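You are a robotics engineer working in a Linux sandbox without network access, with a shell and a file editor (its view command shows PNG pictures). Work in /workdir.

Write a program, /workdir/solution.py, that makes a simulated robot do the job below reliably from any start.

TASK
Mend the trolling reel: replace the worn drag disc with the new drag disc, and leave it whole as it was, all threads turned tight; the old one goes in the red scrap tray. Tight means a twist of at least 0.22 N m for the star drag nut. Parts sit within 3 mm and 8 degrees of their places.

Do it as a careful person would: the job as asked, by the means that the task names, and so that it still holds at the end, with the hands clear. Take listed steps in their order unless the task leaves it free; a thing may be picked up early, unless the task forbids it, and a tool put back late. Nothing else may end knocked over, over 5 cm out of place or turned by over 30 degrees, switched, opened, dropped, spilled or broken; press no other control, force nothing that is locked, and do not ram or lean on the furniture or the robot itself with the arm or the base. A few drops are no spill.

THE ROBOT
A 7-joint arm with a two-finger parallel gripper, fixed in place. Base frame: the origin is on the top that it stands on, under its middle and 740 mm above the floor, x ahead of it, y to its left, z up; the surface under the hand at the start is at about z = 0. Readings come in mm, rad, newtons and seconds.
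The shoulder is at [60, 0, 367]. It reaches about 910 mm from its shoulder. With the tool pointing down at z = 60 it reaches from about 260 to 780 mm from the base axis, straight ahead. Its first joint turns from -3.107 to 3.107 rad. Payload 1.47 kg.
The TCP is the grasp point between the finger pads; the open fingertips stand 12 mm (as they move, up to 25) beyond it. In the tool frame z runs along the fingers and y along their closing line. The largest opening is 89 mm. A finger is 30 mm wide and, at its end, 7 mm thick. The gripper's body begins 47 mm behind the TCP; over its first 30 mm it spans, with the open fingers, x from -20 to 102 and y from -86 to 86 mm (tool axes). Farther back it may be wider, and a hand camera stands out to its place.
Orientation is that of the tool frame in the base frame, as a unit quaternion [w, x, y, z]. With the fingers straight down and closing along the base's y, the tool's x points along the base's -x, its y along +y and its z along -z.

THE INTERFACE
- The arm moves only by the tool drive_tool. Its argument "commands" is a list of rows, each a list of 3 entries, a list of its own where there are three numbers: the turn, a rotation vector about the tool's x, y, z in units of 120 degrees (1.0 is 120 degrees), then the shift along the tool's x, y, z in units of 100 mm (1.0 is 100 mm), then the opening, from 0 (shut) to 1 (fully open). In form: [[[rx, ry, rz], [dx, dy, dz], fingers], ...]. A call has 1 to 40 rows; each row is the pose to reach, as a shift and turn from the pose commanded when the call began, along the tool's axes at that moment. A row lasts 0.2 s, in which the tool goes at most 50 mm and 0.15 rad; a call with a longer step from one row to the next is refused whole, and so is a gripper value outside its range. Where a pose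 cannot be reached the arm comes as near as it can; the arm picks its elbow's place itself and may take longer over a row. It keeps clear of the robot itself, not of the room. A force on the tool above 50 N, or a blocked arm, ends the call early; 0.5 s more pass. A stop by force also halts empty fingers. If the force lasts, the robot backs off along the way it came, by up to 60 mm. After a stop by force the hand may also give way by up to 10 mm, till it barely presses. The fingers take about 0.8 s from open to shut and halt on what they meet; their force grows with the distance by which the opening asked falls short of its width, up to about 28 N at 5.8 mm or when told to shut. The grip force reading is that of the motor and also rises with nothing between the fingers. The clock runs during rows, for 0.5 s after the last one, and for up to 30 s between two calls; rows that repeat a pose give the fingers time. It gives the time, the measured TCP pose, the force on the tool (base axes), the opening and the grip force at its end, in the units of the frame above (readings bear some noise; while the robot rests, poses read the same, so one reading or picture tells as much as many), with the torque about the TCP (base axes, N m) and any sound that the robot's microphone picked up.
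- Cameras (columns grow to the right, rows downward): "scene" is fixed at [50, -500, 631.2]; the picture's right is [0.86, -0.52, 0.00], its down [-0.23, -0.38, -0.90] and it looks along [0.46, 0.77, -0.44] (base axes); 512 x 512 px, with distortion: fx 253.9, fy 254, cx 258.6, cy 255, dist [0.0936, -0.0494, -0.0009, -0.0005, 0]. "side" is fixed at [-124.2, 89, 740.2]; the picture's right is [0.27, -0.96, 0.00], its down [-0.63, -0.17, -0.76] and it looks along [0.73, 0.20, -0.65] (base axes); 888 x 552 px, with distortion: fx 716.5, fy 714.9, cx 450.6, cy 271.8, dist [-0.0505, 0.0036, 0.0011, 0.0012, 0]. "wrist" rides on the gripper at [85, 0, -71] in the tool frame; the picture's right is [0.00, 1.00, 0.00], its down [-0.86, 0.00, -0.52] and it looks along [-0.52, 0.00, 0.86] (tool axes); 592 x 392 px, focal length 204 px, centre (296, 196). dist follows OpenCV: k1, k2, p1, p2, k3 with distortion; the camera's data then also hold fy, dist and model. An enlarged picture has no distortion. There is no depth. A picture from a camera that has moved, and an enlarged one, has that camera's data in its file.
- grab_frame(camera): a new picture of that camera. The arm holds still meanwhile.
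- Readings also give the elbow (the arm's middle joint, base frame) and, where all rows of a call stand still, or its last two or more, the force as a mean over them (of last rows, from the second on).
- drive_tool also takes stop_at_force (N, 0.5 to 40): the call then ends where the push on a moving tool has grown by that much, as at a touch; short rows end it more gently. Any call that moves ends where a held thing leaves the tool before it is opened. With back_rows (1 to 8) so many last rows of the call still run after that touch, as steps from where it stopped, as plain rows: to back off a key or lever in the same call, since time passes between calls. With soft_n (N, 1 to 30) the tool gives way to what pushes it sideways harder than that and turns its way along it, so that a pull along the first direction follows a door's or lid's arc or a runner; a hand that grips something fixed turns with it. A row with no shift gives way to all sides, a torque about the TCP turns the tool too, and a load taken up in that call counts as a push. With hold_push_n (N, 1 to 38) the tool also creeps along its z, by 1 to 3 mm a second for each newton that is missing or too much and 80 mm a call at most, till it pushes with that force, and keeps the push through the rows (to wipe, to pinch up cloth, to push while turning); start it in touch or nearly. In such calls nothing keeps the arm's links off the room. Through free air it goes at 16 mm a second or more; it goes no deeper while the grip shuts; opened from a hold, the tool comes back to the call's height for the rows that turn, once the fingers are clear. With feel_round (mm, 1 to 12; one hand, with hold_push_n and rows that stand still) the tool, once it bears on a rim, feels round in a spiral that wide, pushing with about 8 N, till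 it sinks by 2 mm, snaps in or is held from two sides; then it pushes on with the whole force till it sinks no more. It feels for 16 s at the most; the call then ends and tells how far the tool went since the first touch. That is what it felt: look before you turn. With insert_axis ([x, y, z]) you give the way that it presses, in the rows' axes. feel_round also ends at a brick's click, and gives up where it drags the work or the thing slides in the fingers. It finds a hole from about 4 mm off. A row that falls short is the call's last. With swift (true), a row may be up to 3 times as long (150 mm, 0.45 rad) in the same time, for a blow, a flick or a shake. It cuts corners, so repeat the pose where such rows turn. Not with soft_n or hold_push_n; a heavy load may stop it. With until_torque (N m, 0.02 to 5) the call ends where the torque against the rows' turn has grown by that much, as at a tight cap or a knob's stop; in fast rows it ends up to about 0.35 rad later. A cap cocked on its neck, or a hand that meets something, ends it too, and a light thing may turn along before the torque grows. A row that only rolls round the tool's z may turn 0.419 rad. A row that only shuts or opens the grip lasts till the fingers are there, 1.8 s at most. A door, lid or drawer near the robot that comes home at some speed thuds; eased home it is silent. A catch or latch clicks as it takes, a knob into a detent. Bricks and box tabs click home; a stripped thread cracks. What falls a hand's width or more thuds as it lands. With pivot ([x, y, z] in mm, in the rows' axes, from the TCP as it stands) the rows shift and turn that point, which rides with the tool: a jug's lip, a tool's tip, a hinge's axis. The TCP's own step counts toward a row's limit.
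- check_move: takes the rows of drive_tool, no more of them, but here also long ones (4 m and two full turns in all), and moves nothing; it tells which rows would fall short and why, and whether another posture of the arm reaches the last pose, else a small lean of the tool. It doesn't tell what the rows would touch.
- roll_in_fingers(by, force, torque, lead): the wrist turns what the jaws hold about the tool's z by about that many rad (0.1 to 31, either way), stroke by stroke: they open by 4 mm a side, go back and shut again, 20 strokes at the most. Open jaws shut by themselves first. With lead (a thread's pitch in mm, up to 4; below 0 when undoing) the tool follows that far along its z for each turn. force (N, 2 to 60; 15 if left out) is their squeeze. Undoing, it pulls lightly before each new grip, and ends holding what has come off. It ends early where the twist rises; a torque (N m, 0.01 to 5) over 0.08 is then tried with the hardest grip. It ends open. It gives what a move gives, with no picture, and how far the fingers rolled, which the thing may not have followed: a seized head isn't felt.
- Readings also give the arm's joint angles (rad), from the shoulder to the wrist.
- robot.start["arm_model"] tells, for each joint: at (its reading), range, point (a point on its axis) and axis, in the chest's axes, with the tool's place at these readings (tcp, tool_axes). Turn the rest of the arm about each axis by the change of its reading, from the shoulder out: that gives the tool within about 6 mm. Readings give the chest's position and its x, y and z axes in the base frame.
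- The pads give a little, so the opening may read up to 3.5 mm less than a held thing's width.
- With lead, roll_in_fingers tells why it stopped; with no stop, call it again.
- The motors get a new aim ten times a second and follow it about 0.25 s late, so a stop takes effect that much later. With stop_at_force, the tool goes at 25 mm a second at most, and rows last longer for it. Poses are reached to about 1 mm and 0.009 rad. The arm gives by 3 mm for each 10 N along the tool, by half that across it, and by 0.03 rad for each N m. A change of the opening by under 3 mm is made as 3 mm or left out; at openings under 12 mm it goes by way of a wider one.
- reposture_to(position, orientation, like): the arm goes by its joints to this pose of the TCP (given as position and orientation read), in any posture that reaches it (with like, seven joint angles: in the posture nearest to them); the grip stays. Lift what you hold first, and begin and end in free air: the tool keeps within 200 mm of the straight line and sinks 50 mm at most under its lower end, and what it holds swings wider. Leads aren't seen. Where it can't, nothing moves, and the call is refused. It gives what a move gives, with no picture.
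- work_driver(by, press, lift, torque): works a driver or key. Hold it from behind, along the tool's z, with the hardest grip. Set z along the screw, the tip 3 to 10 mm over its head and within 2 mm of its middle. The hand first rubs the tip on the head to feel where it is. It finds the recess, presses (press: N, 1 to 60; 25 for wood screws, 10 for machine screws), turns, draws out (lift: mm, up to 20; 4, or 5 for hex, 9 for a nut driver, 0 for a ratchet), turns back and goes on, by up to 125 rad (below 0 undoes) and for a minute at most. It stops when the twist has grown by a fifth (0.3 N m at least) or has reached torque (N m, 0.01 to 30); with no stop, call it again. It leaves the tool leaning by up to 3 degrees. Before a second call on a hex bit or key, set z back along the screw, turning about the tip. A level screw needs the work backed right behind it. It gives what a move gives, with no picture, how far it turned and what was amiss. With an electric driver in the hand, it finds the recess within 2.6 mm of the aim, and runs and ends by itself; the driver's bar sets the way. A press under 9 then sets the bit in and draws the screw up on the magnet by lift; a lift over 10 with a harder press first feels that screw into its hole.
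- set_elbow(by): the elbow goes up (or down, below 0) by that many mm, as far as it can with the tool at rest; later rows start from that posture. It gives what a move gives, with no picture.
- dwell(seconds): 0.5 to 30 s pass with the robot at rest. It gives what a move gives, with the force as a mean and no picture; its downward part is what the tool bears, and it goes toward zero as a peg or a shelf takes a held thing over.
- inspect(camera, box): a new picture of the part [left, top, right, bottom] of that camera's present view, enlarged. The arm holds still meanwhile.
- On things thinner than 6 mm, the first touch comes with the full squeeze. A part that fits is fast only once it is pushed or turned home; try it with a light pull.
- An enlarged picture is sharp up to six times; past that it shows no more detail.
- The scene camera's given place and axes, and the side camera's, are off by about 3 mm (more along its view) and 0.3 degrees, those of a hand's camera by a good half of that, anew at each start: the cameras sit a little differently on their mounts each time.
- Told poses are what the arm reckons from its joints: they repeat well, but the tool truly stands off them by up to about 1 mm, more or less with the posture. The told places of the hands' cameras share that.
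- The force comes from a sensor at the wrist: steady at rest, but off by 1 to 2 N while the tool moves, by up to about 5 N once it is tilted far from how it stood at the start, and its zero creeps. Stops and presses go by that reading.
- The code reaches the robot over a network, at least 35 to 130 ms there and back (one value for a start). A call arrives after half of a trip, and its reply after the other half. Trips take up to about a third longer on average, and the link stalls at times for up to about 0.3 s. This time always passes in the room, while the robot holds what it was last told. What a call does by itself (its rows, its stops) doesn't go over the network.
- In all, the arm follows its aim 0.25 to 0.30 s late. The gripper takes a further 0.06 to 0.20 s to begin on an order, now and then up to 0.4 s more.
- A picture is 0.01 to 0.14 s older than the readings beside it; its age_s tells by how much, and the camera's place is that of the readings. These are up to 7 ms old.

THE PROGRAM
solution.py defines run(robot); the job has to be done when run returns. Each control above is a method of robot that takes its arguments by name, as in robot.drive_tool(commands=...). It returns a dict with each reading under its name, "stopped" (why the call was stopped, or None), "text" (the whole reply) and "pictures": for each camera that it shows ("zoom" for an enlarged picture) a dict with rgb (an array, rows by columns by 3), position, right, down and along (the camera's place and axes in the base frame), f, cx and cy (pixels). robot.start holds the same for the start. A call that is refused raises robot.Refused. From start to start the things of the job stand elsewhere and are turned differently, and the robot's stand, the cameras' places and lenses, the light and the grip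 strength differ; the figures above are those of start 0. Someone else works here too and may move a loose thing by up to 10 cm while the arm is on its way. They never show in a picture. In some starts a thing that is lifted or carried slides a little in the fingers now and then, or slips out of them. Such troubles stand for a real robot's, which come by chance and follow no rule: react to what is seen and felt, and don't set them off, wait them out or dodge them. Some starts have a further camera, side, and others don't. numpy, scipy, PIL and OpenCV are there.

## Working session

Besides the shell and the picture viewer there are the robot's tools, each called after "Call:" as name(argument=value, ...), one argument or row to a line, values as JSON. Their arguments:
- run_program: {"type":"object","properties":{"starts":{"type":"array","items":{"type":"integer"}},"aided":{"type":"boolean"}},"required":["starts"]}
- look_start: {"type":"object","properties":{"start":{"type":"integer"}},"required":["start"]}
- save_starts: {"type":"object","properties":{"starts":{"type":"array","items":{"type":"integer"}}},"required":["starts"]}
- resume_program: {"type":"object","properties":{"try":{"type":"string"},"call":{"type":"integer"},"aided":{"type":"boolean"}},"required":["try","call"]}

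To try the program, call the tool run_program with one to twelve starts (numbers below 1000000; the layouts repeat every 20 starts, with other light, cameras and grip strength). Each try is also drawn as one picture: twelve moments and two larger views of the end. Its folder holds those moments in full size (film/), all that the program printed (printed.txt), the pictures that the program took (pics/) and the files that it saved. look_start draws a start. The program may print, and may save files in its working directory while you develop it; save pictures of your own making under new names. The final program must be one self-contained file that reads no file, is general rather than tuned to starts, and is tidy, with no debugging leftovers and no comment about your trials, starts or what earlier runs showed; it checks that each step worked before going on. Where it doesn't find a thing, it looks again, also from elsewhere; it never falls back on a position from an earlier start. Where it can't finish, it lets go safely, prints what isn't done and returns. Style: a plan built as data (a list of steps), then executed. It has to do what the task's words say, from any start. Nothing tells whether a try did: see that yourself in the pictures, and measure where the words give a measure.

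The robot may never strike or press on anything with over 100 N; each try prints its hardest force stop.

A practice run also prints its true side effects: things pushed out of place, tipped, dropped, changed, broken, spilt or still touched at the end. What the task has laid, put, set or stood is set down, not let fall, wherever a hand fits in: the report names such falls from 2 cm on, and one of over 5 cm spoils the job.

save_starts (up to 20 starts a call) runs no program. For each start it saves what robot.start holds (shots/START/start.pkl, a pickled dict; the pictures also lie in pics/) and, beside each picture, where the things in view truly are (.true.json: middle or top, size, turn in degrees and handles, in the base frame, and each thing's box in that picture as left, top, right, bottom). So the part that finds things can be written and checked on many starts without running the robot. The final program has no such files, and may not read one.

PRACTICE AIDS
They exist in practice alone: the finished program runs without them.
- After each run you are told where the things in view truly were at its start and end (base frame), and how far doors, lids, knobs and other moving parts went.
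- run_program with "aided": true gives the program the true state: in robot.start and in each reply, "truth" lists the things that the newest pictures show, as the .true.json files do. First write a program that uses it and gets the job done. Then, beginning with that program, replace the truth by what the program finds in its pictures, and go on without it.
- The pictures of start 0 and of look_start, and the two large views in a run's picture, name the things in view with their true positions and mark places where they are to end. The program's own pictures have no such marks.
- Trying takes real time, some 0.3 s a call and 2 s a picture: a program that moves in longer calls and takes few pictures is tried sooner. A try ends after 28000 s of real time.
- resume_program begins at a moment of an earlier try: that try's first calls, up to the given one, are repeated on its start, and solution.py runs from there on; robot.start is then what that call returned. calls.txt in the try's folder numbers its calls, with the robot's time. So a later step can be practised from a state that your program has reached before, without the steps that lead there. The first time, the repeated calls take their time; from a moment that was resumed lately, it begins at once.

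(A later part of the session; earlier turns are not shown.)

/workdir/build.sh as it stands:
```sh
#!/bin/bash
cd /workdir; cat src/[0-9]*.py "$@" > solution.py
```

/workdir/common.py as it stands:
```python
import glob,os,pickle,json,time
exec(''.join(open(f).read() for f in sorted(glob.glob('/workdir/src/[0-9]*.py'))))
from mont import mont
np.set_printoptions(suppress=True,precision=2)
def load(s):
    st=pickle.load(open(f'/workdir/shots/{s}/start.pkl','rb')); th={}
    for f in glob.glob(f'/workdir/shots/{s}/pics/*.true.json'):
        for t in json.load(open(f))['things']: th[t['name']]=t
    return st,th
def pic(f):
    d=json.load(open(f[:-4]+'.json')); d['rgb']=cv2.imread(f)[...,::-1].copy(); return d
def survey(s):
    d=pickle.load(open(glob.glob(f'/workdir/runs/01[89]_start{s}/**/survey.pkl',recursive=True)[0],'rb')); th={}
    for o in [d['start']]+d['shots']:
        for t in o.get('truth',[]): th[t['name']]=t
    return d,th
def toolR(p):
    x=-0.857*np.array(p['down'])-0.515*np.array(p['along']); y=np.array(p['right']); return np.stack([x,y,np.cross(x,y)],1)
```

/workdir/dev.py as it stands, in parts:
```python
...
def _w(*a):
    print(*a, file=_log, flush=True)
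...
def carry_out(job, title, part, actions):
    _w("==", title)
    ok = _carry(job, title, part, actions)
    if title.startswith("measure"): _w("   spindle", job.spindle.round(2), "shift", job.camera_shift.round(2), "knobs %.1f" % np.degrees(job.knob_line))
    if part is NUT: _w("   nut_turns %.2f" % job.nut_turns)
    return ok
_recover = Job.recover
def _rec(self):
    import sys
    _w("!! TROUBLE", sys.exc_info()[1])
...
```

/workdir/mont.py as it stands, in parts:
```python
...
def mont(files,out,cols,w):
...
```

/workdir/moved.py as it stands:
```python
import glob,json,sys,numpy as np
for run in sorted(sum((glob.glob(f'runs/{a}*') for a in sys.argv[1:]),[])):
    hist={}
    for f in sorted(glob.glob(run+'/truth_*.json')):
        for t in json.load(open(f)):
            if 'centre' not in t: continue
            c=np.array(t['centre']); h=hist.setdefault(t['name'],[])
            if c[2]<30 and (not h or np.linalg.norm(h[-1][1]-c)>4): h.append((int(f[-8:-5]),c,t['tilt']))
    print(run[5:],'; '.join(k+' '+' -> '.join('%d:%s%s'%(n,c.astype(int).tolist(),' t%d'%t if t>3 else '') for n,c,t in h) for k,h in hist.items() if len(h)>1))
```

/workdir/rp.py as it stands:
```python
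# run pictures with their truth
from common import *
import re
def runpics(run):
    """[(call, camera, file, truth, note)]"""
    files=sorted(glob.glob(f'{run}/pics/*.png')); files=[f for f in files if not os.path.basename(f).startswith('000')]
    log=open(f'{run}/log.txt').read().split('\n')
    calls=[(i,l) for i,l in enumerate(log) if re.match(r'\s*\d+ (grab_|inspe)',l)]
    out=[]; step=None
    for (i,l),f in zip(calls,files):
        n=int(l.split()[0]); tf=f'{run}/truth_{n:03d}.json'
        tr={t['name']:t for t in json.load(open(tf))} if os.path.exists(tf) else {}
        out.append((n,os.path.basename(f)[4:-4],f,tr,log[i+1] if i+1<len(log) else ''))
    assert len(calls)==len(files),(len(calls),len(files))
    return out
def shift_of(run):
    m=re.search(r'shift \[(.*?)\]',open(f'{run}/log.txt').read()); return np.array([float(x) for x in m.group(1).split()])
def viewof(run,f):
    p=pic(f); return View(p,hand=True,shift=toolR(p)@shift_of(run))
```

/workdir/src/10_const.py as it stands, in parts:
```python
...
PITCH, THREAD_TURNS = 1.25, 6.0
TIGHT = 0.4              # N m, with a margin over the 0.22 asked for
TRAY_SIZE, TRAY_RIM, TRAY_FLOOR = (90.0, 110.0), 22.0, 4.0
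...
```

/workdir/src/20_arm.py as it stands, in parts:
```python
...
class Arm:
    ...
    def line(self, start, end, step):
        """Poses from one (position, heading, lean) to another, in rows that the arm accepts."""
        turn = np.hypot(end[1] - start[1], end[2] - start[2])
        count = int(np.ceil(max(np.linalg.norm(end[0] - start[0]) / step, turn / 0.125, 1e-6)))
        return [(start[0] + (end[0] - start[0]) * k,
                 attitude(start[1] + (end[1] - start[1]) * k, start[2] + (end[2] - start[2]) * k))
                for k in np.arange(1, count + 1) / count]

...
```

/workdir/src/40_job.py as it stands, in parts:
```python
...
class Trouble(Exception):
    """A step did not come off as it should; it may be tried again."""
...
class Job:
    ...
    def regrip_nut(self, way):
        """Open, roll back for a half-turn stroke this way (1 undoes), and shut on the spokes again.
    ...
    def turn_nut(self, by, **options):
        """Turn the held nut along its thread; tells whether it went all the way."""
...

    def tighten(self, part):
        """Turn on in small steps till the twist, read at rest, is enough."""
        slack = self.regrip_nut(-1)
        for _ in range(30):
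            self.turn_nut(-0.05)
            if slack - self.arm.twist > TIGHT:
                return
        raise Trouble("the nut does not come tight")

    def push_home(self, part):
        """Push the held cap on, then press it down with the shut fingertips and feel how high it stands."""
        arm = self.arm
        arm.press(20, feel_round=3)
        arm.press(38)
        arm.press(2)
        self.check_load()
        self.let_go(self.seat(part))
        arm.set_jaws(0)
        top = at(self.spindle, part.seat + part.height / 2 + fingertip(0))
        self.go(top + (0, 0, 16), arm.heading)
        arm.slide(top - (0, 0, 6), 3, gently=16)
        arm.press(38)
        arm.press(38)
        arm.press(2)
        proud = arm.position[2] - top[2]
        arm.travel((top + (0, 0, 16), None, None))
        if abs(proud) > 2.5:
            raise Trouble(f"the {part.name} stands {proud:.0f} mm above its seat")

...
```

```bash
cd /workdir; ./lg.sh 021_start1/ "screw the nut" "" 150 2>/dev/null | head -1; cat > lg.sh <<'EOF'
#!/bin/bash
# lg.sh run from to [width]
awk -v a="$2" -v b="$3" 'index($0,"== " a)==1{p=1} b!=""&&index($0,"== " b)==1{p=0} p' /workdir/runs/$1/log.txt | sed -e 's/stop_at=/sf=/; s/ j3,7 .*[0-9] |/ |/; s/ j3,7 .*//; s/drive/d/; s/grab_ camera=/pic /' -e "s/the commanded pose now lies on the row's line.*/[line]/" -e 's/the commanded pose is now the measured one/[meas]/; s/stopped in row/stop/; s/the force on the tool changed by as much as was asked/force/; s/the torque grew by the amount asked/torque/' | cut -c1-${4:-200}
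EOF
./lg.sh 021_start1 "screw the nut" "" 130 | grep -A22 -m1 "torque"; echo; ./lg.sh 021_start15 "take off the nut" "" 160 | grep -B8 -m2 TROUBLE; echo;  ./lg.sh 021_start4 "take off the pressure" "" 250 | head -32
```

```text
 263 d9 until_t=0.15 t494 p[329.8,284.8,126.2] F[-3.3,-2.9,5.0] Tz-0.30 w42.5 | stop 9: torque; [meas]
 264 d1  t495 p[329.8,284.8,126.1] F[0.0,-0.1,0.1] Tz0.00 w56.2
 265 d9  t498 p[330.1,284.6,126.1] F[0.3,-0.4,0.1] Tz0.00 w56.2
 266 d1  t499 p[330.0,284.5,126.1] F[-2.4,-3.7,5.1] Tz-0.20 w42.5
 267 d2  t500 p[330.0,284.4,126.0] F[-0.2,-1.9,3.8] Tz0.27 w42.5
 268 d2  t501 p[330.0,284.4,126.0] F[1.3,1.1,0.0] Tz0.39 w42.5
 269 d2  t502 p[330.0,284.4,125.9] F[0.0,-1.6,2.8] Tz0.40 w42.1
 270 d2  t503 p[330.0,284.3,125.9] F[0.0,0.1,0.0] Tz0.45 w42.1
 271 d2  t504 p[329.9,284.4,125.9] F[0.7,-0.1,0.3] Tz0.49 w42.1
 272 d2  t505 p[329.9,284.4,125.8] F[-0.4,-1.3,0.2] Tz0.47 w42.1
 273 d2  t506 p[329.9,284.4,125.8] F[0.4,0.3,0.2] Tz0.67 w42.1
 274 d2  t507 p[329.9,284.4,125.7] F[0.1,-1.3,-0.1] Tz0.54 w42.1
 275 d2  t508 p[329.9,284.4,125.7] F[-0.2,-1.4,0.8] Tz0.61 w42.1
 276 d2  t509 p[329.9,284.3,125.7] F[1.6,0.9,-0.1] Tz0.69 w42.1
 277 d2  t511 p[329.8,283.9,125.4] F[0.0,0.6,-1.4] Tz0.58 w42.1
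 278 d2  t512 p[329.8,283.9,125.4] F[2.1,0.7,-4.9] Tz0.81 w42.1
 279 d2  t513 p[329.8,283.9,125.4] F[1.6,1.0,-5.3] Tz0.69 w42.5
 280 d2  t514 p[329.8,283.9,125.4] F[1.6,0.0,-4.3] Tz0.72 w42.5
 281 d2  t515 p[329.7,283.9,125.3] F[1.6,-0.1,-4.4] Tz0.82 w42.5
 282 d2  t516 p[329.7,284.0,125.3] F[1.0,-0.2,-3.5] Tz1.15 w42.5
 283 d2  t516 p[329.7,284.1,125.2] F[1.8,-1.1,-3.1] Tz1.06 w42.9
 284 d2  t518 p[329.7,283.8,124.9] F[-1.7,-0.6,-4.2] Tz0.74 w43.3
 285 d2  t518 p[329.6,284.2,124.8] F[0.0,0.3,-5.4] Tz0.61 w43.7

  89 d9  t176 p[280.1,285.1,133.7] F[-0.1,-0.1,0.2] Tz0.01 w42.2
  90 d4 sf=4 t177 p[280.3,284.9,139.4] F[0.0,0.1,0.1] Tz0.01 w42.2
  91 d7 sf=10 t179 p[280.0,285.3,170.8] F[-0.2,0.2,0.2] Tz-0.01 w42.2
   HEADING 41 (bearing 41)
  92 d16  t184 p[456.2,348.9,53.2] F[0.0,0.0,0.2] Tz0.00 w38.1
  93 pic wrist | new  [455,239,17] y-21 t0; spool [280,285,63] y0 t0; ring [280,285,82] y0 t0; sleeve [280,285,93] y0 t0; nut [460,351,84] y101 t0; cap [376,141
   INHAND star drag nut [  4.4   0.8 -49.3] tilt 0
  94 d15 sf=3 t188 p[456.5,349.1,18.6] F[-0.1,0.1,0.1] Tz0.00 w38.1
!! TROUBLE the table is not clear there
  95 pic wrist | new  [455,239,17] y-21 t0; spool [280,285,63] y0 t0; ring [280,285,82] y0 t0; sleeve [280,285,93] y0 t0; nut [460,352,49] y101 t0; cap [376,141
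  96 pic scene | new  [455,239,17] y-21 t0; spool [280,285,63] y0 t0; ring [280,285,82] y0 t0; sleeve [280,285,93] y0 t0; nut [460,352,49] y101 t0; cap [376,141
  97 d31 sf=15 t195 p[456.9,349.3,171.3] F[-0.4,0.3,-0.3] Tz0.00 w38.1
   HEADING 18 (bearing 18)
  98 d13  t198 p[319.6,84.4,53.8] F[-0.2,0.2,0.2] Tz0.00 w38.1
  99 pic wrist | new  [455,239,17] y-21 t0; spool [280,285,63] y0 t0; ring [280,285,82] y0 t0; sleeve [280,285,93] y0 t0; nut [324,85,84] y78 t0; cap [376,141,8
   INHAND star drag nut [  4.3   0.8 -48.7] tilt 0
 100 d15 sf=3 t202 p[319.8,85.3,18.6] F[-0.3,0.2,0.0] Tz0.00 w38.1
!! TROUBLE the table is not clear there

== take off the pressure ring
 108 d6  t216 p[330.0,184.5,165.0] F[-0.1,0.7,0.1] Tz-0.01 w44.8
 109 d16 sf=5 t220 p[330.8,184.7,105.0] F[-0.1,0.7,-0.1] Tz0.00 w44.8
 110 d1  t221 p[330.7,184.7,105.0] F[-0.1,0.6,0.2] Tz0.00 w30.5
 111 d14 sf=10 t224 p[330.0,183.9,171.9] F[-0.1,0.7,-0.6] Tz-0.01 w30.5
   HEADING -4 (bearing -4)
 112 d11  t226 p[385.2,5.9,170.8] F[-0.2,0.4,-0.2] Tz-0.01 w0.0 | heard: thud / stop 6: the held thing left the tool; [meas]
!! TROUBLE the pressure ring slipped out of the fingers
 113 pic wrist | 
 114 pic scene | 
 115 d1  t228 p[385.3,5.9,170.8] F[0.1,0.7,0.0] Tz-0.01 w14.0
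 116 d3  t229 p[320.4,5.2,164.8] F[-0.1,0.5,0.1] Tz-0.01 w88.5
 117 pic wrist | 
 118 d6  t231 p[360.8,5.7,260.1] F[-0.1,0.8,0.0] Tz-0.01 w88.5
 119 pic wrist | 
 120 d5  t233 p[306.5,74.3,164.5] F[-0.2,0.7,0.1] Tz-0.01 w88.5
 121 pic wrist | 
   FOUND pressure ring [369.7  94.6] foot 0.0 turn -0
   HEADING -58 (bearing 17)
 122 d16  t237 p[369.5,94.1,53.9] F[0.0,0.7,-0.1] Tz0.00 w45.1
 123 d9 sf=5 t239 p[369.4,94.4,40.3] F[-0.7,-0.7,1.6] Tz-0.01 w45.1 | stop 5: force; [line]
!! TROUBLE the fingers met something above the pressure ring
 124 pic wrist | 
 125 pic scene | 
 126 d1  t240 p[369.5,94.5,40.4] F[-0.1,0.5,0.0] Tz0.00 w59.1
 127 d25 sf=15 t246 p[369.6,94.6,165.6] F[0.0,0.6,0.0] Tz-0.01 w59.1
 128 d12  t249 p[307.5,75.6,165.2] F[0.0,0.5,-0.2] Tz0.00 w88.8
 129 pic wrist | 
   FOUND pressure ring [369.6  94.4] foot 0.0 turn -0
   HEADING -58 (bearing 17)
 130 d16  t253 p[369.4,93.9,53.6] F[-0.1,0.3,0.2] Tz0.00 w45.1
 131 d9 sf=5 t254 p[369.1,94.5,41.0] F[0.0,0.7,0.3] Tz0.00 w45.1 | stop 5: force; [line]
```

```bash
cd /workdir && grep -H INHAND runs/021_*/log.txt | sed 's/runs.021_start//; s/.log.txt:   INHAND//' | python3 -c "
import sys,re,numpy as np
acc={}
for l in sys.stdin:
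    m=re.match(r'(\d+) (.*?) \[(.*?)\] tilt (\S+)',l); v=[float(x) for x in m.group(3).split()]
    acc.setdefault(m.group(2),[]).append((int(m.group(1)),v,float(m.group(4))))
for k,a in acc.items():
    V=np.array([x[1] for x in a]); med=np.median(V,0); mt=np.median([x[2] for x in a])
    print(k,len(a),'median',med,'| odd:',' '.join('%d:%s/t%.0f'%x for x in a if np.abs(x[1]-med).max()>1.7 or abs(x[2]-mt)>2.5 and 'worn' not in k))
"; python3 moved.py 021
```

```text
spindle cap 12 median [-0.35  0.1   0.45] | odd: 
star drag nut 27 median [ 0.3  0.1 -0.1] | odd: 12:[-0.9, 0.4, -4.3]/t0 15:[4.4, 0.8, -49.3]/t0 15:[4.3, 0.8, -48.7]/t0 15:[4.2, 1.0, -48.9]/t0 15:[4.0, 0.4, -48.5]/t0 15:[4.4, 1.1, -48.4]/t0 15:[4.1, 0.8, -48.4]/t0 4:[0.2, -1.0, -4.4]/t0
spacer sleeve 21 median [-0.2  0.   0. ] | odd: 
pressure ring 20 median [-0.2   0.15  0.25] | odd: 8:[-0.3, -0.3, 4.0]/t0
reel spool 20 median [-0.15  0.    0.  ] | odd: 14:[-0.2, 0.1, 4.8]/t0 8:[-0.4, -0.2, 2.5]/t0
worn drag disc 20 median [-0.4   0.15  0.15] | odd: 
new drag disc 10 median [-0.15  0.1   0.3 ] | odd: 
021_start0 bulk line spool 23:[-180, 540, 27] -> 133:[940, 540, 27]
021_start1 
021_start11 bulk line spool 112:[-230, 540, 27] -> 133:[890, 540, 27]
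021_start12 
021_start13 bulk line spool 92:[-230, 490, 27] -> 133:[890, 490, 27]
021_start14 
021_start15 
021_start2 star drag nut 102:[181, -491, 7] -> 200:[234, -444, 7]
021_start4 
021_start7 star drag nut 102:[506, 222, 7] -> 210:[492, 132, 7]; bulk line spool 112:[-230, 540, 27] -> 133:[890, 540, 27]
021_start8 
021_start9 bulk line spool 93:[-230, 490, 27] -> 113:[890, 490, 27]
```

```bash
cd /workdir && python3 - <<'EOF'
from rp import *
a={p[0]:p[2] for p in runpics('runs/021_start4')}; b={p[0]:p[2] for p in runpics('runs/021_start15')}
mont([a[119],a[121],b[93],b[95]],'v/m.png',2,592)
EOF
grep -h "pic\|grab" runs/021_start1/log.txt | tail -1 | grep -o "nut [^;]*"; grep -h heard runs/021_*/log.txt | grep -o "heard[^/]*" | sort | uniq -c
```

```text
nut [330,285,107] y6 t0
     12 heard: pop
      1 heard: thud 
```

View /workdir/v/m.png

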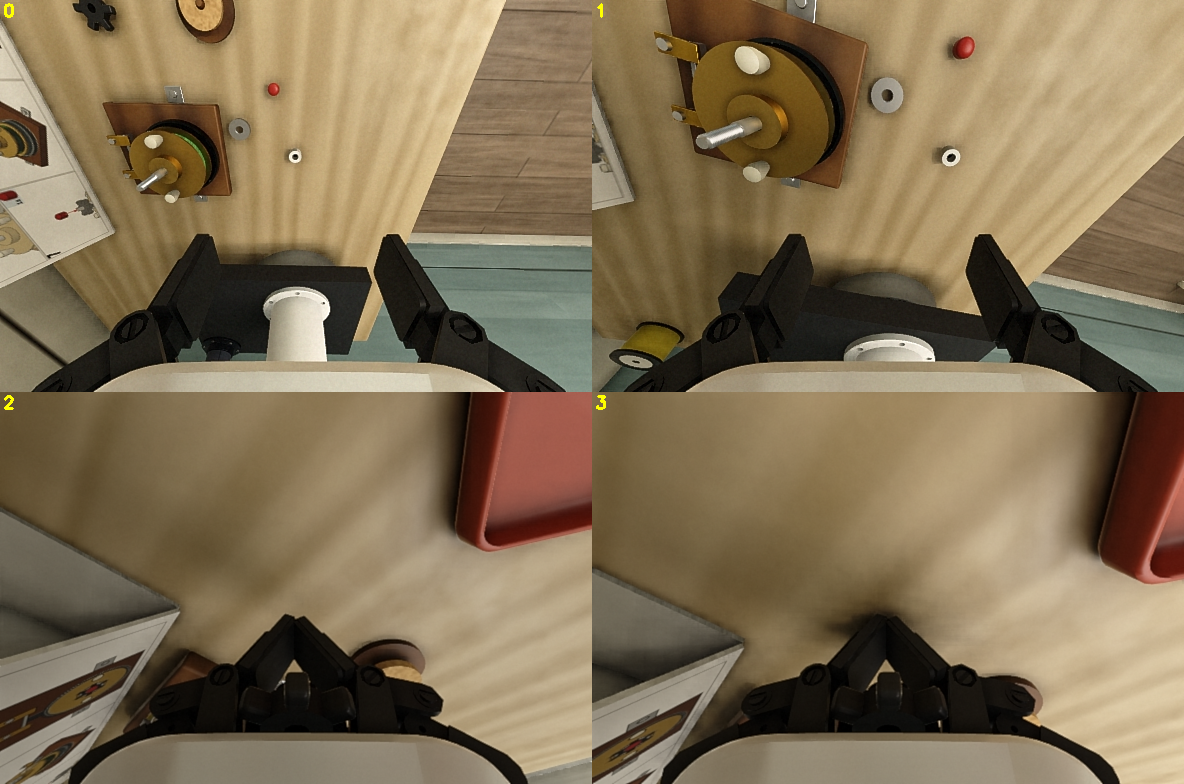

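```bash
cd /workdir && grep "grab_" runs/021_start4/log.txt | cut -c1-70 | sed -n '7,18p'; ./lg.sh 021_start12 "fit the spool" "fit the pres" 120 | head -10; ./lg.sh 021_start12 "take off the nut" "take off the sl" 110 | tail -12;  ./lg.sh 021_start12 "screw the nut" "" 110 | head -22
```

```text
  15 grab_ camera=wrist | new  [511,120,17] y-12 t0; spool [330,185,63
  17 grab_ camera=wrist | new  [511,120,17] y-12 t0; spool [330,185,63
  24 grab_ camera=wrist | new  [511,120,17] y-12 t0; spool [330,185,63
  93 grab_ camera=wrist | new  [511,120,17] y-12 t0; spool [330,185,63
 103 grab_ camera=wrist | new  [511,120,17] y-12 t0; spool [330,185,63
 113 grab_ camera=wrist | 
 114 grab_ camera=scene | 
 117 grab_ camera=wrist | 
 119 grab_ camera=wrist | 
 121 grab_ camera=wrist | 
 124 grab_ camera=wrist | 
 125 grab_ camera=scene | 
== fit the spool
 159 d9  t328 p[383.3,4.2,163.8] F[0.6,0.4,0.3] Tz0.00 w88.8
 160 pic wrist | new  [330,285,37] y-119 t0; spool [435,5,23] y1 t0; ring [490,110,4] y14 t0; sleeve [482,181,7] y23 t0;
   FOUND reel spool [434.7   5.5] foot 0.0 turn 1
   HEADING 1 (bearing 1)
 161 d7  t330 p[434.0,5.6,79.3] F[0.6,0.3,0.1] Tz0.00 w50.1
 162 d9 sf=5 t333 p[434.3,6.1,51.4] F[0.5,0.0,0.3] Tz0.00 w50.1
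 163 d1  t334 p[434.4,6.0,51.5] F[0.2,-0.1,0.7] Tz-0.02 w36.0
 164 d3 sf=10 t335 p[434.0,6.1,66.4] F[0.5,0.0,-1.7] Tz-0.01 w36.0
 165 d16  t337 p[432.9,5.4,196.2] F[0.5,-0.1,0.3] Tz0.01 w0.0 | stop 5: the held thing left the tool; [meas]
  88 d9  t178 p[330.3,285.2,133.6] F[0.3,0.1,0.2] Tz-0.01 w42.0
  89 d4 sf=4 t179 p[330.1,285.6,139.2] F[0.2,-0.1,0.0] Tz-0.02 w42.0
  90 d7 sf=10 t181 p[330.8,285.6,170.6] F[0.2,-0.1,-0.1] Tz0.01 w42.0
   HEADING 19 (bearing 19)
  91 d20  t186 p[362.2,101.3,53.2] F[0.4,-0.2,-0.1] Tz0.00 w42.0
  92 pic wrist | new  [512,275,17] y-29 t0; spool [330,285,63] y0 t0; ring [330,285,82] y0 t0; sleeve [330,285
   INHAND star drag nut [ 0.  -0.6 -0.3] tilt 0
  93 d15 sf=3 t189 p[362.9,101.7,25.5] F[0.3,-0.1,0.2] Tz0.01 w42.0 | stop 13: force; [line]
  94 d1  t190 p[362.9,101.7,25.5] F[0.3,-0.2,0.2] Tz0.00 w42.0
  95 d1  t191 p[362.9,101.7,25.5] F[0.3,-0.1,0.3] Tz0.00 w55.6
  96 d5  t193 p[361.3,101.5,164.5] F[0.5,0.0,-0.2] Tz0.00 w55.6
   nut_turns 6.50
== screw the nut tight
 205 d7  t402 p[300.9,80.8,164.7] F[0.7,-0.1,0.3] Tz0.00 w88.8
 206 pic wrist | new  [330,285,37] y-119 t0; spool [330,285,63] y0 t0; ring [330,285,82] y0 t0; sleeve [330,28
   FOUND star drag nut [362.9 102.2] foot 0.0 turn 19
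   HEADING 19 (bearing 19)
 207 d7  t405 p[363.3,102.4,53.5] F[0.7,0.0,0.5] Tz0.00 w56.0
 208 d9 sf=5 t407 p[363.5,102.2,25.6] F[0.7,0.0,0.3] Tz0.01 w56.0
 209 d1  t409 p[363.5,102.2,25.7] F[0.4,0.1,0.5] Tz0.00 w42.0
 210 d3 sf=10 t410 p[363.0,102.1,40.7] F[0.8,-0.3,-0.2] Tz0.01 w42.0
 211 d13  t414 p[329.8,285.5,165.2] F[0.7,-0.1,-0.1] Tz0.01 w42.0
 212 pic wrist | new  [330,285,37] y-119 t0; spool [330,285,63] y0 t0; ring [330,285,82] y0 t0; sleeve [330,28
   INHAND star drag nut [-0.9  0.4 -4.3] tilt 0
 213 d13 sf=4 t417 p[330.5,284.9,128.6] F[1.0,-0.1,0.6] Tz0.01 w42.0 | stop 13: force; [line]
 214 d1  t418 p[330.5,284.9,128.6] F[0.9,0.1,0.3] Tz0.01 w42.0
 215 d1  t419 p[330.5,284.9,128.5] F[0.6,0.0,0.1] Tz0.01 w55.6
 216 d7  t421 p[330.7,286.0,128.5] F[0.5,-0.1,0.3] Tz0.00 w55.6
 217 d2  t422 p[330.3,284.5,132.8] F[0.7,-0.1,0.1] Tz0.01 w55.6
 218 d1  t424 p[330.4,284.6,132.8] F[0.7,0.1,0.3] Tz-0.03 w42.0
 219 d1  t425 p[330.4,284.7,132.8] F[-0.4,-1.1,3.3] Tz-0.02 w42.0
 220 d9 until_t=0.15 t428 p[329.9,285.1,132.1] F[0.0,-1.2,2.9] Tz0.03 w42.0
 221 d1  t429 p[329.9,285.0,132.1] F[0.8,0.0,0.4] Tz-0.03 w42.0
 222 d4 sf=4 t430 p[329.9,285.0,132.1] F[0.8,-0.1,0.2] Tz-0.04 w42.0 | stop 2: force; [line]
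```

```bash
cd /workdir && python3 - <<'EOF'
s=open('src/40_job.py').read()
a=s.index('    def tighten'); b=s.index('    def push_home')
s=s[:a]+'''    def tighten(self, part):
        """Turn on in small steps till the twist, read at rest, is enough twice running."""
        slack, twists = self.regrip_nut(-1), [0.0]
        while min(twists[-2:]) < TIGHT:
            if len(twists) > 25:
                raise Trouble("the nut does not come tight")
            self.turn_nut(-0.04)
            twists.append(self.arm.twist - slack)

'''+s[b:]
open('src/40_job.py','w').write(s)
s=open('src/10_const.py').read()
s=s.replace("TIGHT = 0.4 ","TIGHT = 0.38")
open('src/10_const.py','w').write(s)
s=open('dev.py').read()
s=s.replace('''    _w("==", title)
''','''    _w("==", title)
    import pickle
    state = {k: v for k, v in job.__dict__.items() if k not in ("robot", "arm", "bench", "places")}
    state["places"] = {p.name: dict(q.__dict__) for p, q in job.places.items()}
    state["bench"] = job.bench and job.bench.__dict__
    state["armstate"] = (job.arm.aim, job.arm.aim_axes, job.arm.jaws)
    if part is not None and not job.held: pickle.dump(state, open("state_%03d.pkl" % job.robot.n, "wb"))
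''')
open('dev.py','w').write(s)
EOF
./build.sh dev.py
```

```text
(no output)
```

Call:
run_program(
  starts=[16,17,18],
  aided=true,
)

```text
start 16: the program ran to its end; ended at 594 s after 308 calls; force stops 0; side effects: none; picture: runs/022_start16/film.png
truly, at the start (base frame, mm): new drag disc middle [493.0, 345.0, 17.0], turned 28.0 degrees; reel spool middle [330.0, 285.0, 63.0], turned 0.0 degrees; pressure ring middle [330.0, 285.0, 82.0], turned 0.0 degrees; spacer sleeve middle [330.0, 285.0, 93.0], turned 0.0 degrees; star drag nut middle [330.0, 285.0, 107.0], turned 0.0 degrees; spindle cap middle [330.0, 285.0, 127.0], turned 0.0 degrees; red scrap tray inside top [685.0, 317.0, 4.0], turned -22.0 degrees
truly, at the end (base frame, mm): new drag disc middle [330.0, 285.0, 37.0], turned 145.0 degrees; reel spool middle [330.0, 285.0, 63.0], turned 0.0 degrees; pressure ring middle [330.0, 285.0, 82.0], turned 10.0 degrees; spacer sleeve middle [330.0, 285.0, 93.0], turned -10.0 degrees; star drag nut middle [330.0, 285.0, 107.0], turned 51.0 degrees; spindle cap middle [330.0, 285.0, 127.0], turned -1.0 degrees; worn drag disc middle [687.0, 320.0, 7.0], turned 35.0 degrees; red scrap tray inside top [685.0, 317.0, 4.0], turned -22.0 degrees; peg stand middle [493.0, 345.0, 12.0], turned 28.0 degrees; leaflet middle [282.0, 555.0, 133.0], turned -2.0 degrees
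take off the pressure ring: the pressure ring slipped out of the fingers
The reel is mended.

start 17: the program ran to its end; ended at 641 s after 326 calls; force stops 0; side effects: none; picture: runs/022_start17/film.png
truly, at the start (base frame, mm): new drag disc middle [518.0, 211.0, 17.0], turned 4.0 degrees; reel spool middle [330.0, 285.0, 63.0], turned 0.0 degrees; pressure ring middle [330.0, 285.0, 82.0], turned 0.0 degrees; spacer sleeve middle [330.0, 285.0, 93.0], turned 0.0 degrees; star drag nut middle [330.0, 285.0, 107.0], turned 0.0 degrees; spindle cap middle [330.0, 285.0, 127.0], turned 0.0 degrees; red scrap tray inside top [639.0, 233.0, 4.0], turned -8.0 degrees; peg stand middle [518.0, 211.0, 12.0], turned 4.0 degrees
truly, at the end (base frame, mm): new drag disc middle [330.0, 285.0, 37.0], turned -64.0 degrees; reel spool middle [330.0, 285.0, 63.0], turned 1.0 degrees; pressure ring middle [330.0, 285.0, 82.0], turned 0.0 degrees; spacer sleeve middle [330.0, 285.0, 93.0], turned 20.0 degrees; star drag nut middle [330.0, 285.0, 107.0], turned 42.0 degrees; spindle cap middle [330.0, 285.0, 127.0], turned 0.0 degrees; worn drag disc middle [640.0, 237.0, 7.0], turned 81.0 degrees; red scrap tray inside top [639.0, 233.0, 4.0], turned -8.0 degrees; leaflet middle [423.0, 511.0, 133.0], turned -13.0 degrees; peg stand middle [518.0, 211.0, 12.0], turned 4.0 degrees; red scrap tray middle [639.0, 233.0, 11.0], turned -8.0 degrees
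fit the spool: the reel spool slipped out of the fingers
fit the sleeve: the fingers shut on 0 mm, not on the spacer sleeve
The reel is mended.

start 18: the program ran to its end; ended at 570 s after 293 calls; force stops 0; side effects: none; picture: runs/022_start18/film.png
truly, at the start (base frame, mm): new drag disc middle [567.0, 274.0, 17.0], turned 8.0 degrees; reel spool middle [380.0, 285.0, 63.0], turned 0.0 degrees; pressure ring middle [380.0, 285.0, 82.0], turned 0.0 degrees; spacer sleeve middle [380.0, 285.0, 93.0], turned 0.0 degrees; star drag nut middle [380.0, 285.0, 107.0], turned 0.0 degrees; spindle cap middle [380.0, 285.0, 127.0], turned 0.0 degrees; red scrap tray inside top [702.0, 189.0, 4.0], turned 29.0 degrees
truly, at the end (base frame, mm): new drag disc middle [380.0, 285.0, 37.0], turned -69.0 degrees; reel spool middle [380.0, 285.0, 63.0], turned 0.0 degrees; pressure ring middle [381.0, 285.0, 82.0], turned 0.0 degrees; spacer sleeve middle [380.0, 285.0, 93.0], turned 0.0 degrees; star drag nut middle [380.0, 285.0, 107.0], turned 52.0 degrees; spindle cap middle [380.0, 285.0, 127.0], turned 0.0 degrees; worn drag disc middle [705.0, 187.0, 7.0], turned -88.0 degrees; red scrap tray inside top [703.0, 189.0, 4.0], turned 29.0 degrees; leaflet middle [354.0, 538.0, 133.0], turned 4.0 degrees; peg stand middle [567.0, 274.0, 12.0], turned 8.0 degrees; red scrap tray middle [703.0, 189.0, 11.0], turned 29.0 degrees
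The reel is mended.
```

```bash
cd /workdir; ./lg.sh 022_start18 "screw the nut" "" 170 | grep -A60 -m1 "torque" | grep -v "^   INH" | cut -c1-170
```

```text
 257 d9 until_t=0.15 t510 p[380.6,284.3,126.3] F[-0.5,1.2,-0.3] Tz-0.18 w42.5 | stop 9: torque; [meas]
 258 d1  t512 p[380.7,284.4,126.3] F[-0.3,0.4,-0.3] Tz-0.01 w56.1
 259 d9  t514 p[380.8,284.0,126.2] F[-0.1,0.1,-0.3] Tz-0.01 w56.1
 260 d1  t516 p[380.8,284.0,126.3] F[-0.5,0.5,1.8] Tz-0.07 w42.5
 261 d2  t517 p[380.8,284.1,126.2] F[-0.7,-0.6,2.2] Tz0.16 w42.5
 262 d2  t518 p[380.8,284.1,126.0] F[2.1,2.7,-0.1] Tz0.30 w42.5
 263 d2  t519 p[380.8,284.1,125.9] F[-0.5,0.2,-0.4] Tz0.23 w42.5
 264 d2  t520 p[380.7,284.1,125.8] F[1.9,2.3,-0.2] Tz0.23 w42.5
 265 d2  t521 p[380.7,284.1,125.7] F[-1.5,-0.9,-0.3] Tz0.31 w42.5
 266 d2  t522 p[380.5,284.4,125.5] F[3.0,2.6,-0.2] Tz0.35 w42.0
 267 d2  t523 p[380.5,284.4,125.4] F[3.2,2.0,-0.3] Tz0.36 w42.0
 268 d2  t524 p[380.5,284.4,125.4] F[1.8,0.5,-0.3] Tz0.43 w42.0
 269 d2  t525 p[380.5,284.4,125.3] F[2.2,2.1,-0.4] Tz0.41 w42.0
 270 d1  t526 p[380.7,283.9,126.3] F[-0.2,0.2,-0.3] Tz-0.01 w55.7
 271 d2  t527 p[380.5,284.6,165.3] F[-0.5,0.4,-0.6] Tz-0.01 w56.1
   nut_turns -0.03
== push on the cap
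 272 d14  t531 p[416.6,119.1,164.7] F[-0.2,0.1,-0.3] Tz-0.01 w88.9
 273 pic wrist | new  [380,285,37] y-69 t0; spool [380,285,63] y0 t0; ring [381,285,82] y0 t0; sleeve [380,284,93] y0 t0; nut [380,285,107] y52 t0; cap [477,141,8] y18 t0
   FOUND spindle cap [477.  139.7] foot 0.0 turn 19
   HEADING 19 (bearing 19)
 274 d7  t533 p[477.2,139.6,55.7] F[-0.2,0.1,-0.1] Tz-0.01 w29.9
 275 d9 sf=5 t536 p[477.5,139.8,27.7] F[-0.3,0.2,-0.4] Tz-0.01 w29.9
 276 d1  t537 p[477.5,139.8,27.7] F[-0.2,0.4,-0.2] Tz-0.01 w16.1
 277 d3 sf=10 t538 p[477.1,140.0,42.5] F[-0.4,0.1,-0.5] Tz0.00 w16.1
 278 d13  t541 p[381.5,283.8,167.3] F[-0.3,0.4,-0.5] Tz-0.01 w16.1
 279 pic wrist | new  [380,285,37] y-69 t0; spool [380,285,63] y0 t0; ring [381,285,82] y0 t0; sleeve [380,284,93] y0 t0; nut [380,285,107] y52 t0; cap [380,285,148] y0 t
 280 d10 sf=4 t544 p[381.4,284.1,147.6] F[-0.5,0.1,0.2] Tz-0.01 w16.1 | stop 10: force; [line]
 281 d1  t545 p[381.4,284.2,147.6] F[-0.5,0.1,0.1] Tz-0.01 w16.1
 282 d3 hold_pu=20 feel_ro=3 t554 p[380.7,283.7,146.3] F[0.4,0.5,-0.2] Tz-0.03 w16.1 | the tool went since the first touch: [-0.8,-1.0,-1.2] / heard: snap / stop 3: it sa
 283 d3 hold_pu=38 t555 p[382.5,283.9,139.5] F[-6.2,-7.0,23.1] Tz0.04 w16.1
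 284 d3 hold_pu=2 t556 p[382.5,283.8,139.5] F[2.9,0.9,-0.9] Tz0.01 w16.1
 285 d1  t557 p[380.6,284.0,139.7] F[-0.1,0.2,-0.1] Tz-0.01 w29.9
 286 d2  t558 p[380.5,282.9,165.0] F[-0.3,0.3,-0.3] Tz-0.01 w29.9
 287 d4  t560 p[380.9,284.7,175.9] F[-0.4,0.1,-0.4] Tz-0.01 w0.0
 288 d13 sf=3 t563 p[380.9,284.9,158.7] F[-0.4,0.2,-0.2] Tz0.00 w0.0 | stop 12: force; [line]
 289 d3 hold_pu=38 t564 p[381.4,285.4,158.2] F[-14.5,-12.3,38.5] Tz0.01 w0.0
 290 d3 hold_pu=38 t565 p[381.4,285.5,158.1] F[-14.4,-12.0,38.3] Tz-0.02 w0.0
 291 d3 hold_pu=2 t566 p[381.6,284.6,158.7] F[-0.3,0.3,-0.2] Tz-0.01 w0.0
 292 d2  t567 p[380.5,283.9,176.3] F[-0.5,0.4,-0.5] Tz-0.01 w0.0
== move the hand clear
 293 d12  t570 p[381.4,283.1,299.9] F[-0.4,0.4,-0.3] Tz-0.01 w88.9
```

View /workdir/runs/022_start18/film.png

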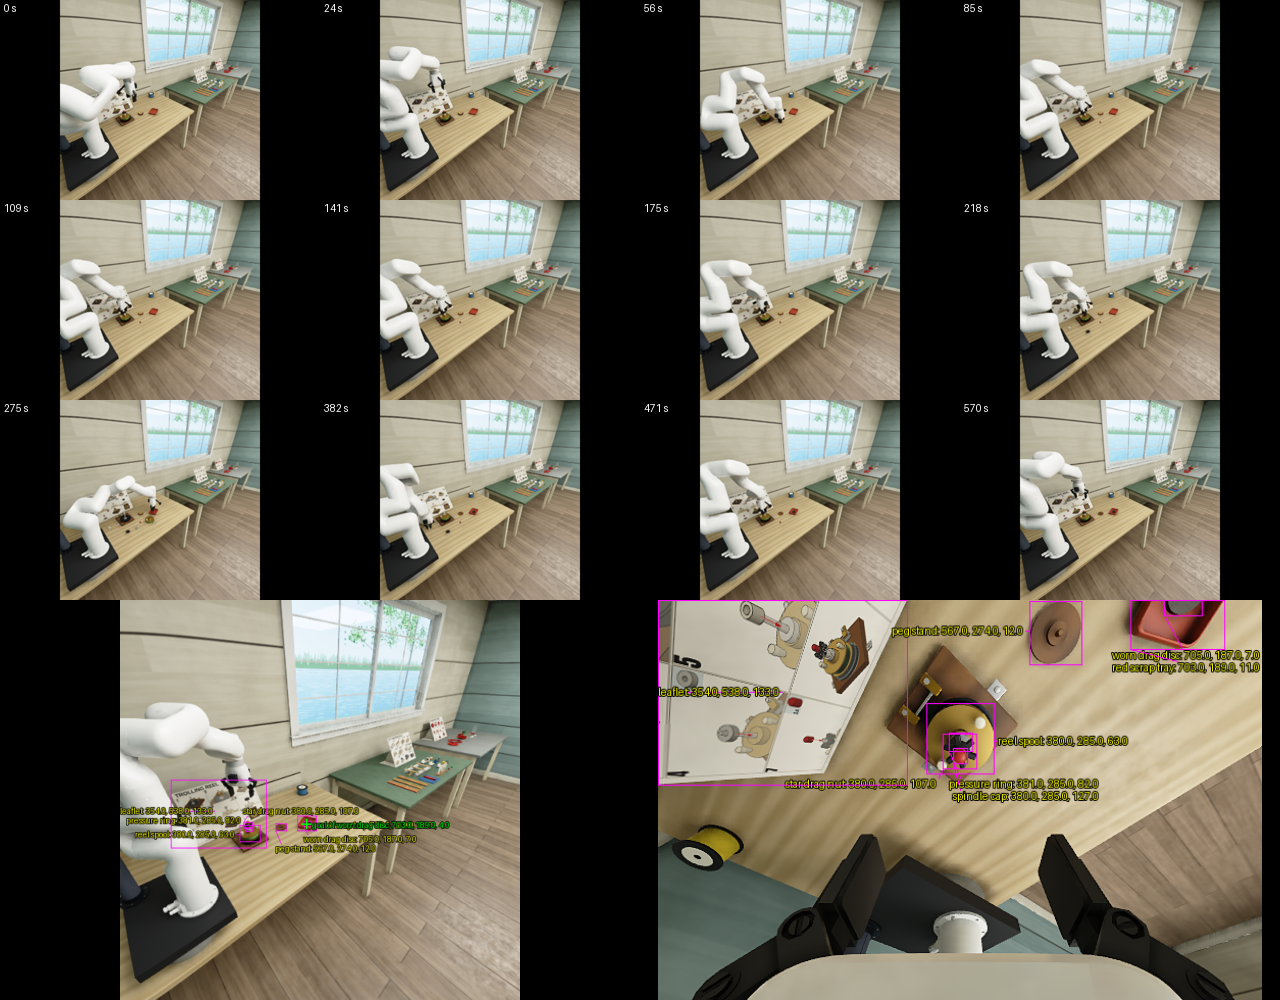

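```bash
cd /workdir && ./lg.sh 022_start16 "take off the pressure" "take off the spool" 150 | head -24 | sed 's/| new .*ring/| ring/' | cut -c1-130; ./lg.sh 022_start17 "fit the spool" "fit the pr" 250 | sed -n 7,11p | cut -c1-130; grep -h "heard" runs/022*/log.txt | cut -c1-60,120-200 | grep -v pop; python3 moved.py 022; grep -H INHAND runs/022*/log.txt | grep -E "[ \[-][2-9]\.[0-9]"
```

```text
== take off the pressure ring
 107 d6  t206 p[329.0,284.3,164.9] F[0.2,-0.1,0.0] Tz-0.01 w44.8
 108 d16 sf=5 t210 p[329.8,284.2,104.5] F[0.2,0.0,0.2] Tz-0.01 w44.8
 109 d1  t211 p[329.8,284.2,104.4] F[0.2,-0.1,0.4] Tz-0.01 w30.4
 110 d14 sf=10 t214 p[329.8,284.5,171.7] F[0.2,0.1,-0.6] Tz0.00 w30.4
   HEADING 44 (bearing 74)
 111 d12  t217 p[153.3,332.4,53.5] F[0.1,0.1,0.1] Tz0.00 w0.0 | stop 12: the held thing left the tool; [meas]
!! TROUBLE the pressure ring slipped out of the fingers
 112 pic wrist | ring [151,336,4] y41 t0; sleeve [330,109,7] y13 t0; nut [506,221,7] y88 t0; cap [
 113 pic scene | ring [151,336,4] y41 t0; sleeve [330,109,7] y13 t0; nut [506,221,7] y88 t0; cap [
 114 d1  t219 p[153.3,332.5,53.5] F[0.2,0.1,0.1] Tz0.00 w14.1
 115 d23 sf=15 t224 p[153.2,332.0,164.9] F[0.1,0.0,0.0] Tz-0.01 w14.1
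 116 d6  t226 p[136.0,269.5,164.8] F[0.2,0.2,0.0] Tz-0.01 w88.3
 117 pic wrist | ring [151,336,4] y41 t0; sleeve [330,109,7] y13 t0; nut [506,221,7] y88 t0; cap [
   FOUND pressure ring [150.6 334.2] foot 0.0 turn -0
   HEADING 30 (bearing 75)
 118 d12  t229 p[150.1,333.9,54.0] F[0.1,0.1,0.0] Tz0.00 w44.8
 119 d9 sf=5 t231 p[150.6,334.3,25.9] F[0.1,0.1,0.2] Tz0.00 w44.8
 120 d1  t233 p[150.6,334.4,26.0] F[0.0,-0.1,0.4] Tz0.00 w31.7
 121 d3 sf=10 t234 p[151.1,333.8,41.4] F[0.0,0.1,-0.4] Tz-0.01 w31.7
   HEADING 44 (bearing 74)
 122 d13  t237 p[153.4,332.0,54.8] F[0.3,0.1,-0.4] Tz0.01 w31.7
 123 pic wrist | ring [154,333,33] y55 t0; sleeve [330,109,7] y13 t0; nut [506,221,7] y88 t0; cap 
   INHAND pressure ring [ 1.2 -0.3 -0.6] tilt 0
 162 d9 sf=5 t332 p[514.8,75.6,52.4] F[0.0,-0.3,0.2] Tz0.00 w49.6
 163 d1  t334 p[514.9,75.8,52.5] F[-0.6,-0.5,1.4] Tz0.04 w36.0
 164 d3 sf=10 t335 p[515.2,75.8,67.3] F[-0.2,-0.2,0.2] Tz0.00 w0.0 | stop 3: the held thing left the tool; [meas]
!! TROUBLE the reel spool slipped out of the fingers
 165 pic wrist | new  [330,285,37] y-64 t0; spool [514,76,23] y10 t0; ring [394,77,4] y12 t0; sleeve [330,108,7] y22 t0; nut [155,
  20 drive15 stop_at=40 t48 p[329.2,284.2,168.6] F[0.1,0.0,-
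 297 drive3 hold_pu=20 feel_ro=3 t577 p[330.2,283.9,146.3] Fince the first touch: [0.0,-1.1,-1.1] / heard: snap / stopped in row 3: it sank a
  20 drive15 stop_at=40 t48 p[331.7,284.4,169.0] F[-0.1,0.2,
 315 drive3 hold_pu=20 feel_ro=3 t624 p[330.3,284.5,146.5] Fnce the first touch: [-0.9,-0.5,-1.2] / heard: snap / stopped in row 3: it sank a
  20 drive15 stop_at=40 t49 p[381.0,283.9,168.5] F[-0.2,0.1,
 282 drive3 hold_pu=20 feel_ro=3 t554 p[380.7,283.7,146.3] Fsince the first touch: [-0.8,-1.0,-1.2] / heard: snap / stopped in row 3: it sank
022_start16 pressure ring 112:[151, 336, 4] -> 133:[154, 333, 4]; bulk line spool 112:[-230, 540, 27] -> 144:[890, 540, 27]
022_start17 spacer sleeve 112:[330, 108, 7] -> 203:[396, 135, 7]; bulk line spool 92:[-230, 540, 27] -> 136:[890, 540, 27]
022_start18 
runs/022_start17/log.txt:   INHAND worn drag disc [-0.2 -0.6  3.1] tilt 31
runs/022_start17/log.txt:   INHAND worn drag disc [ 0.8 -0.8  2.6] tilt 32
runs/022_start18/log.txt:   INHAND worn drag disc [-2.1  0.  -0.3] tilt 30
```

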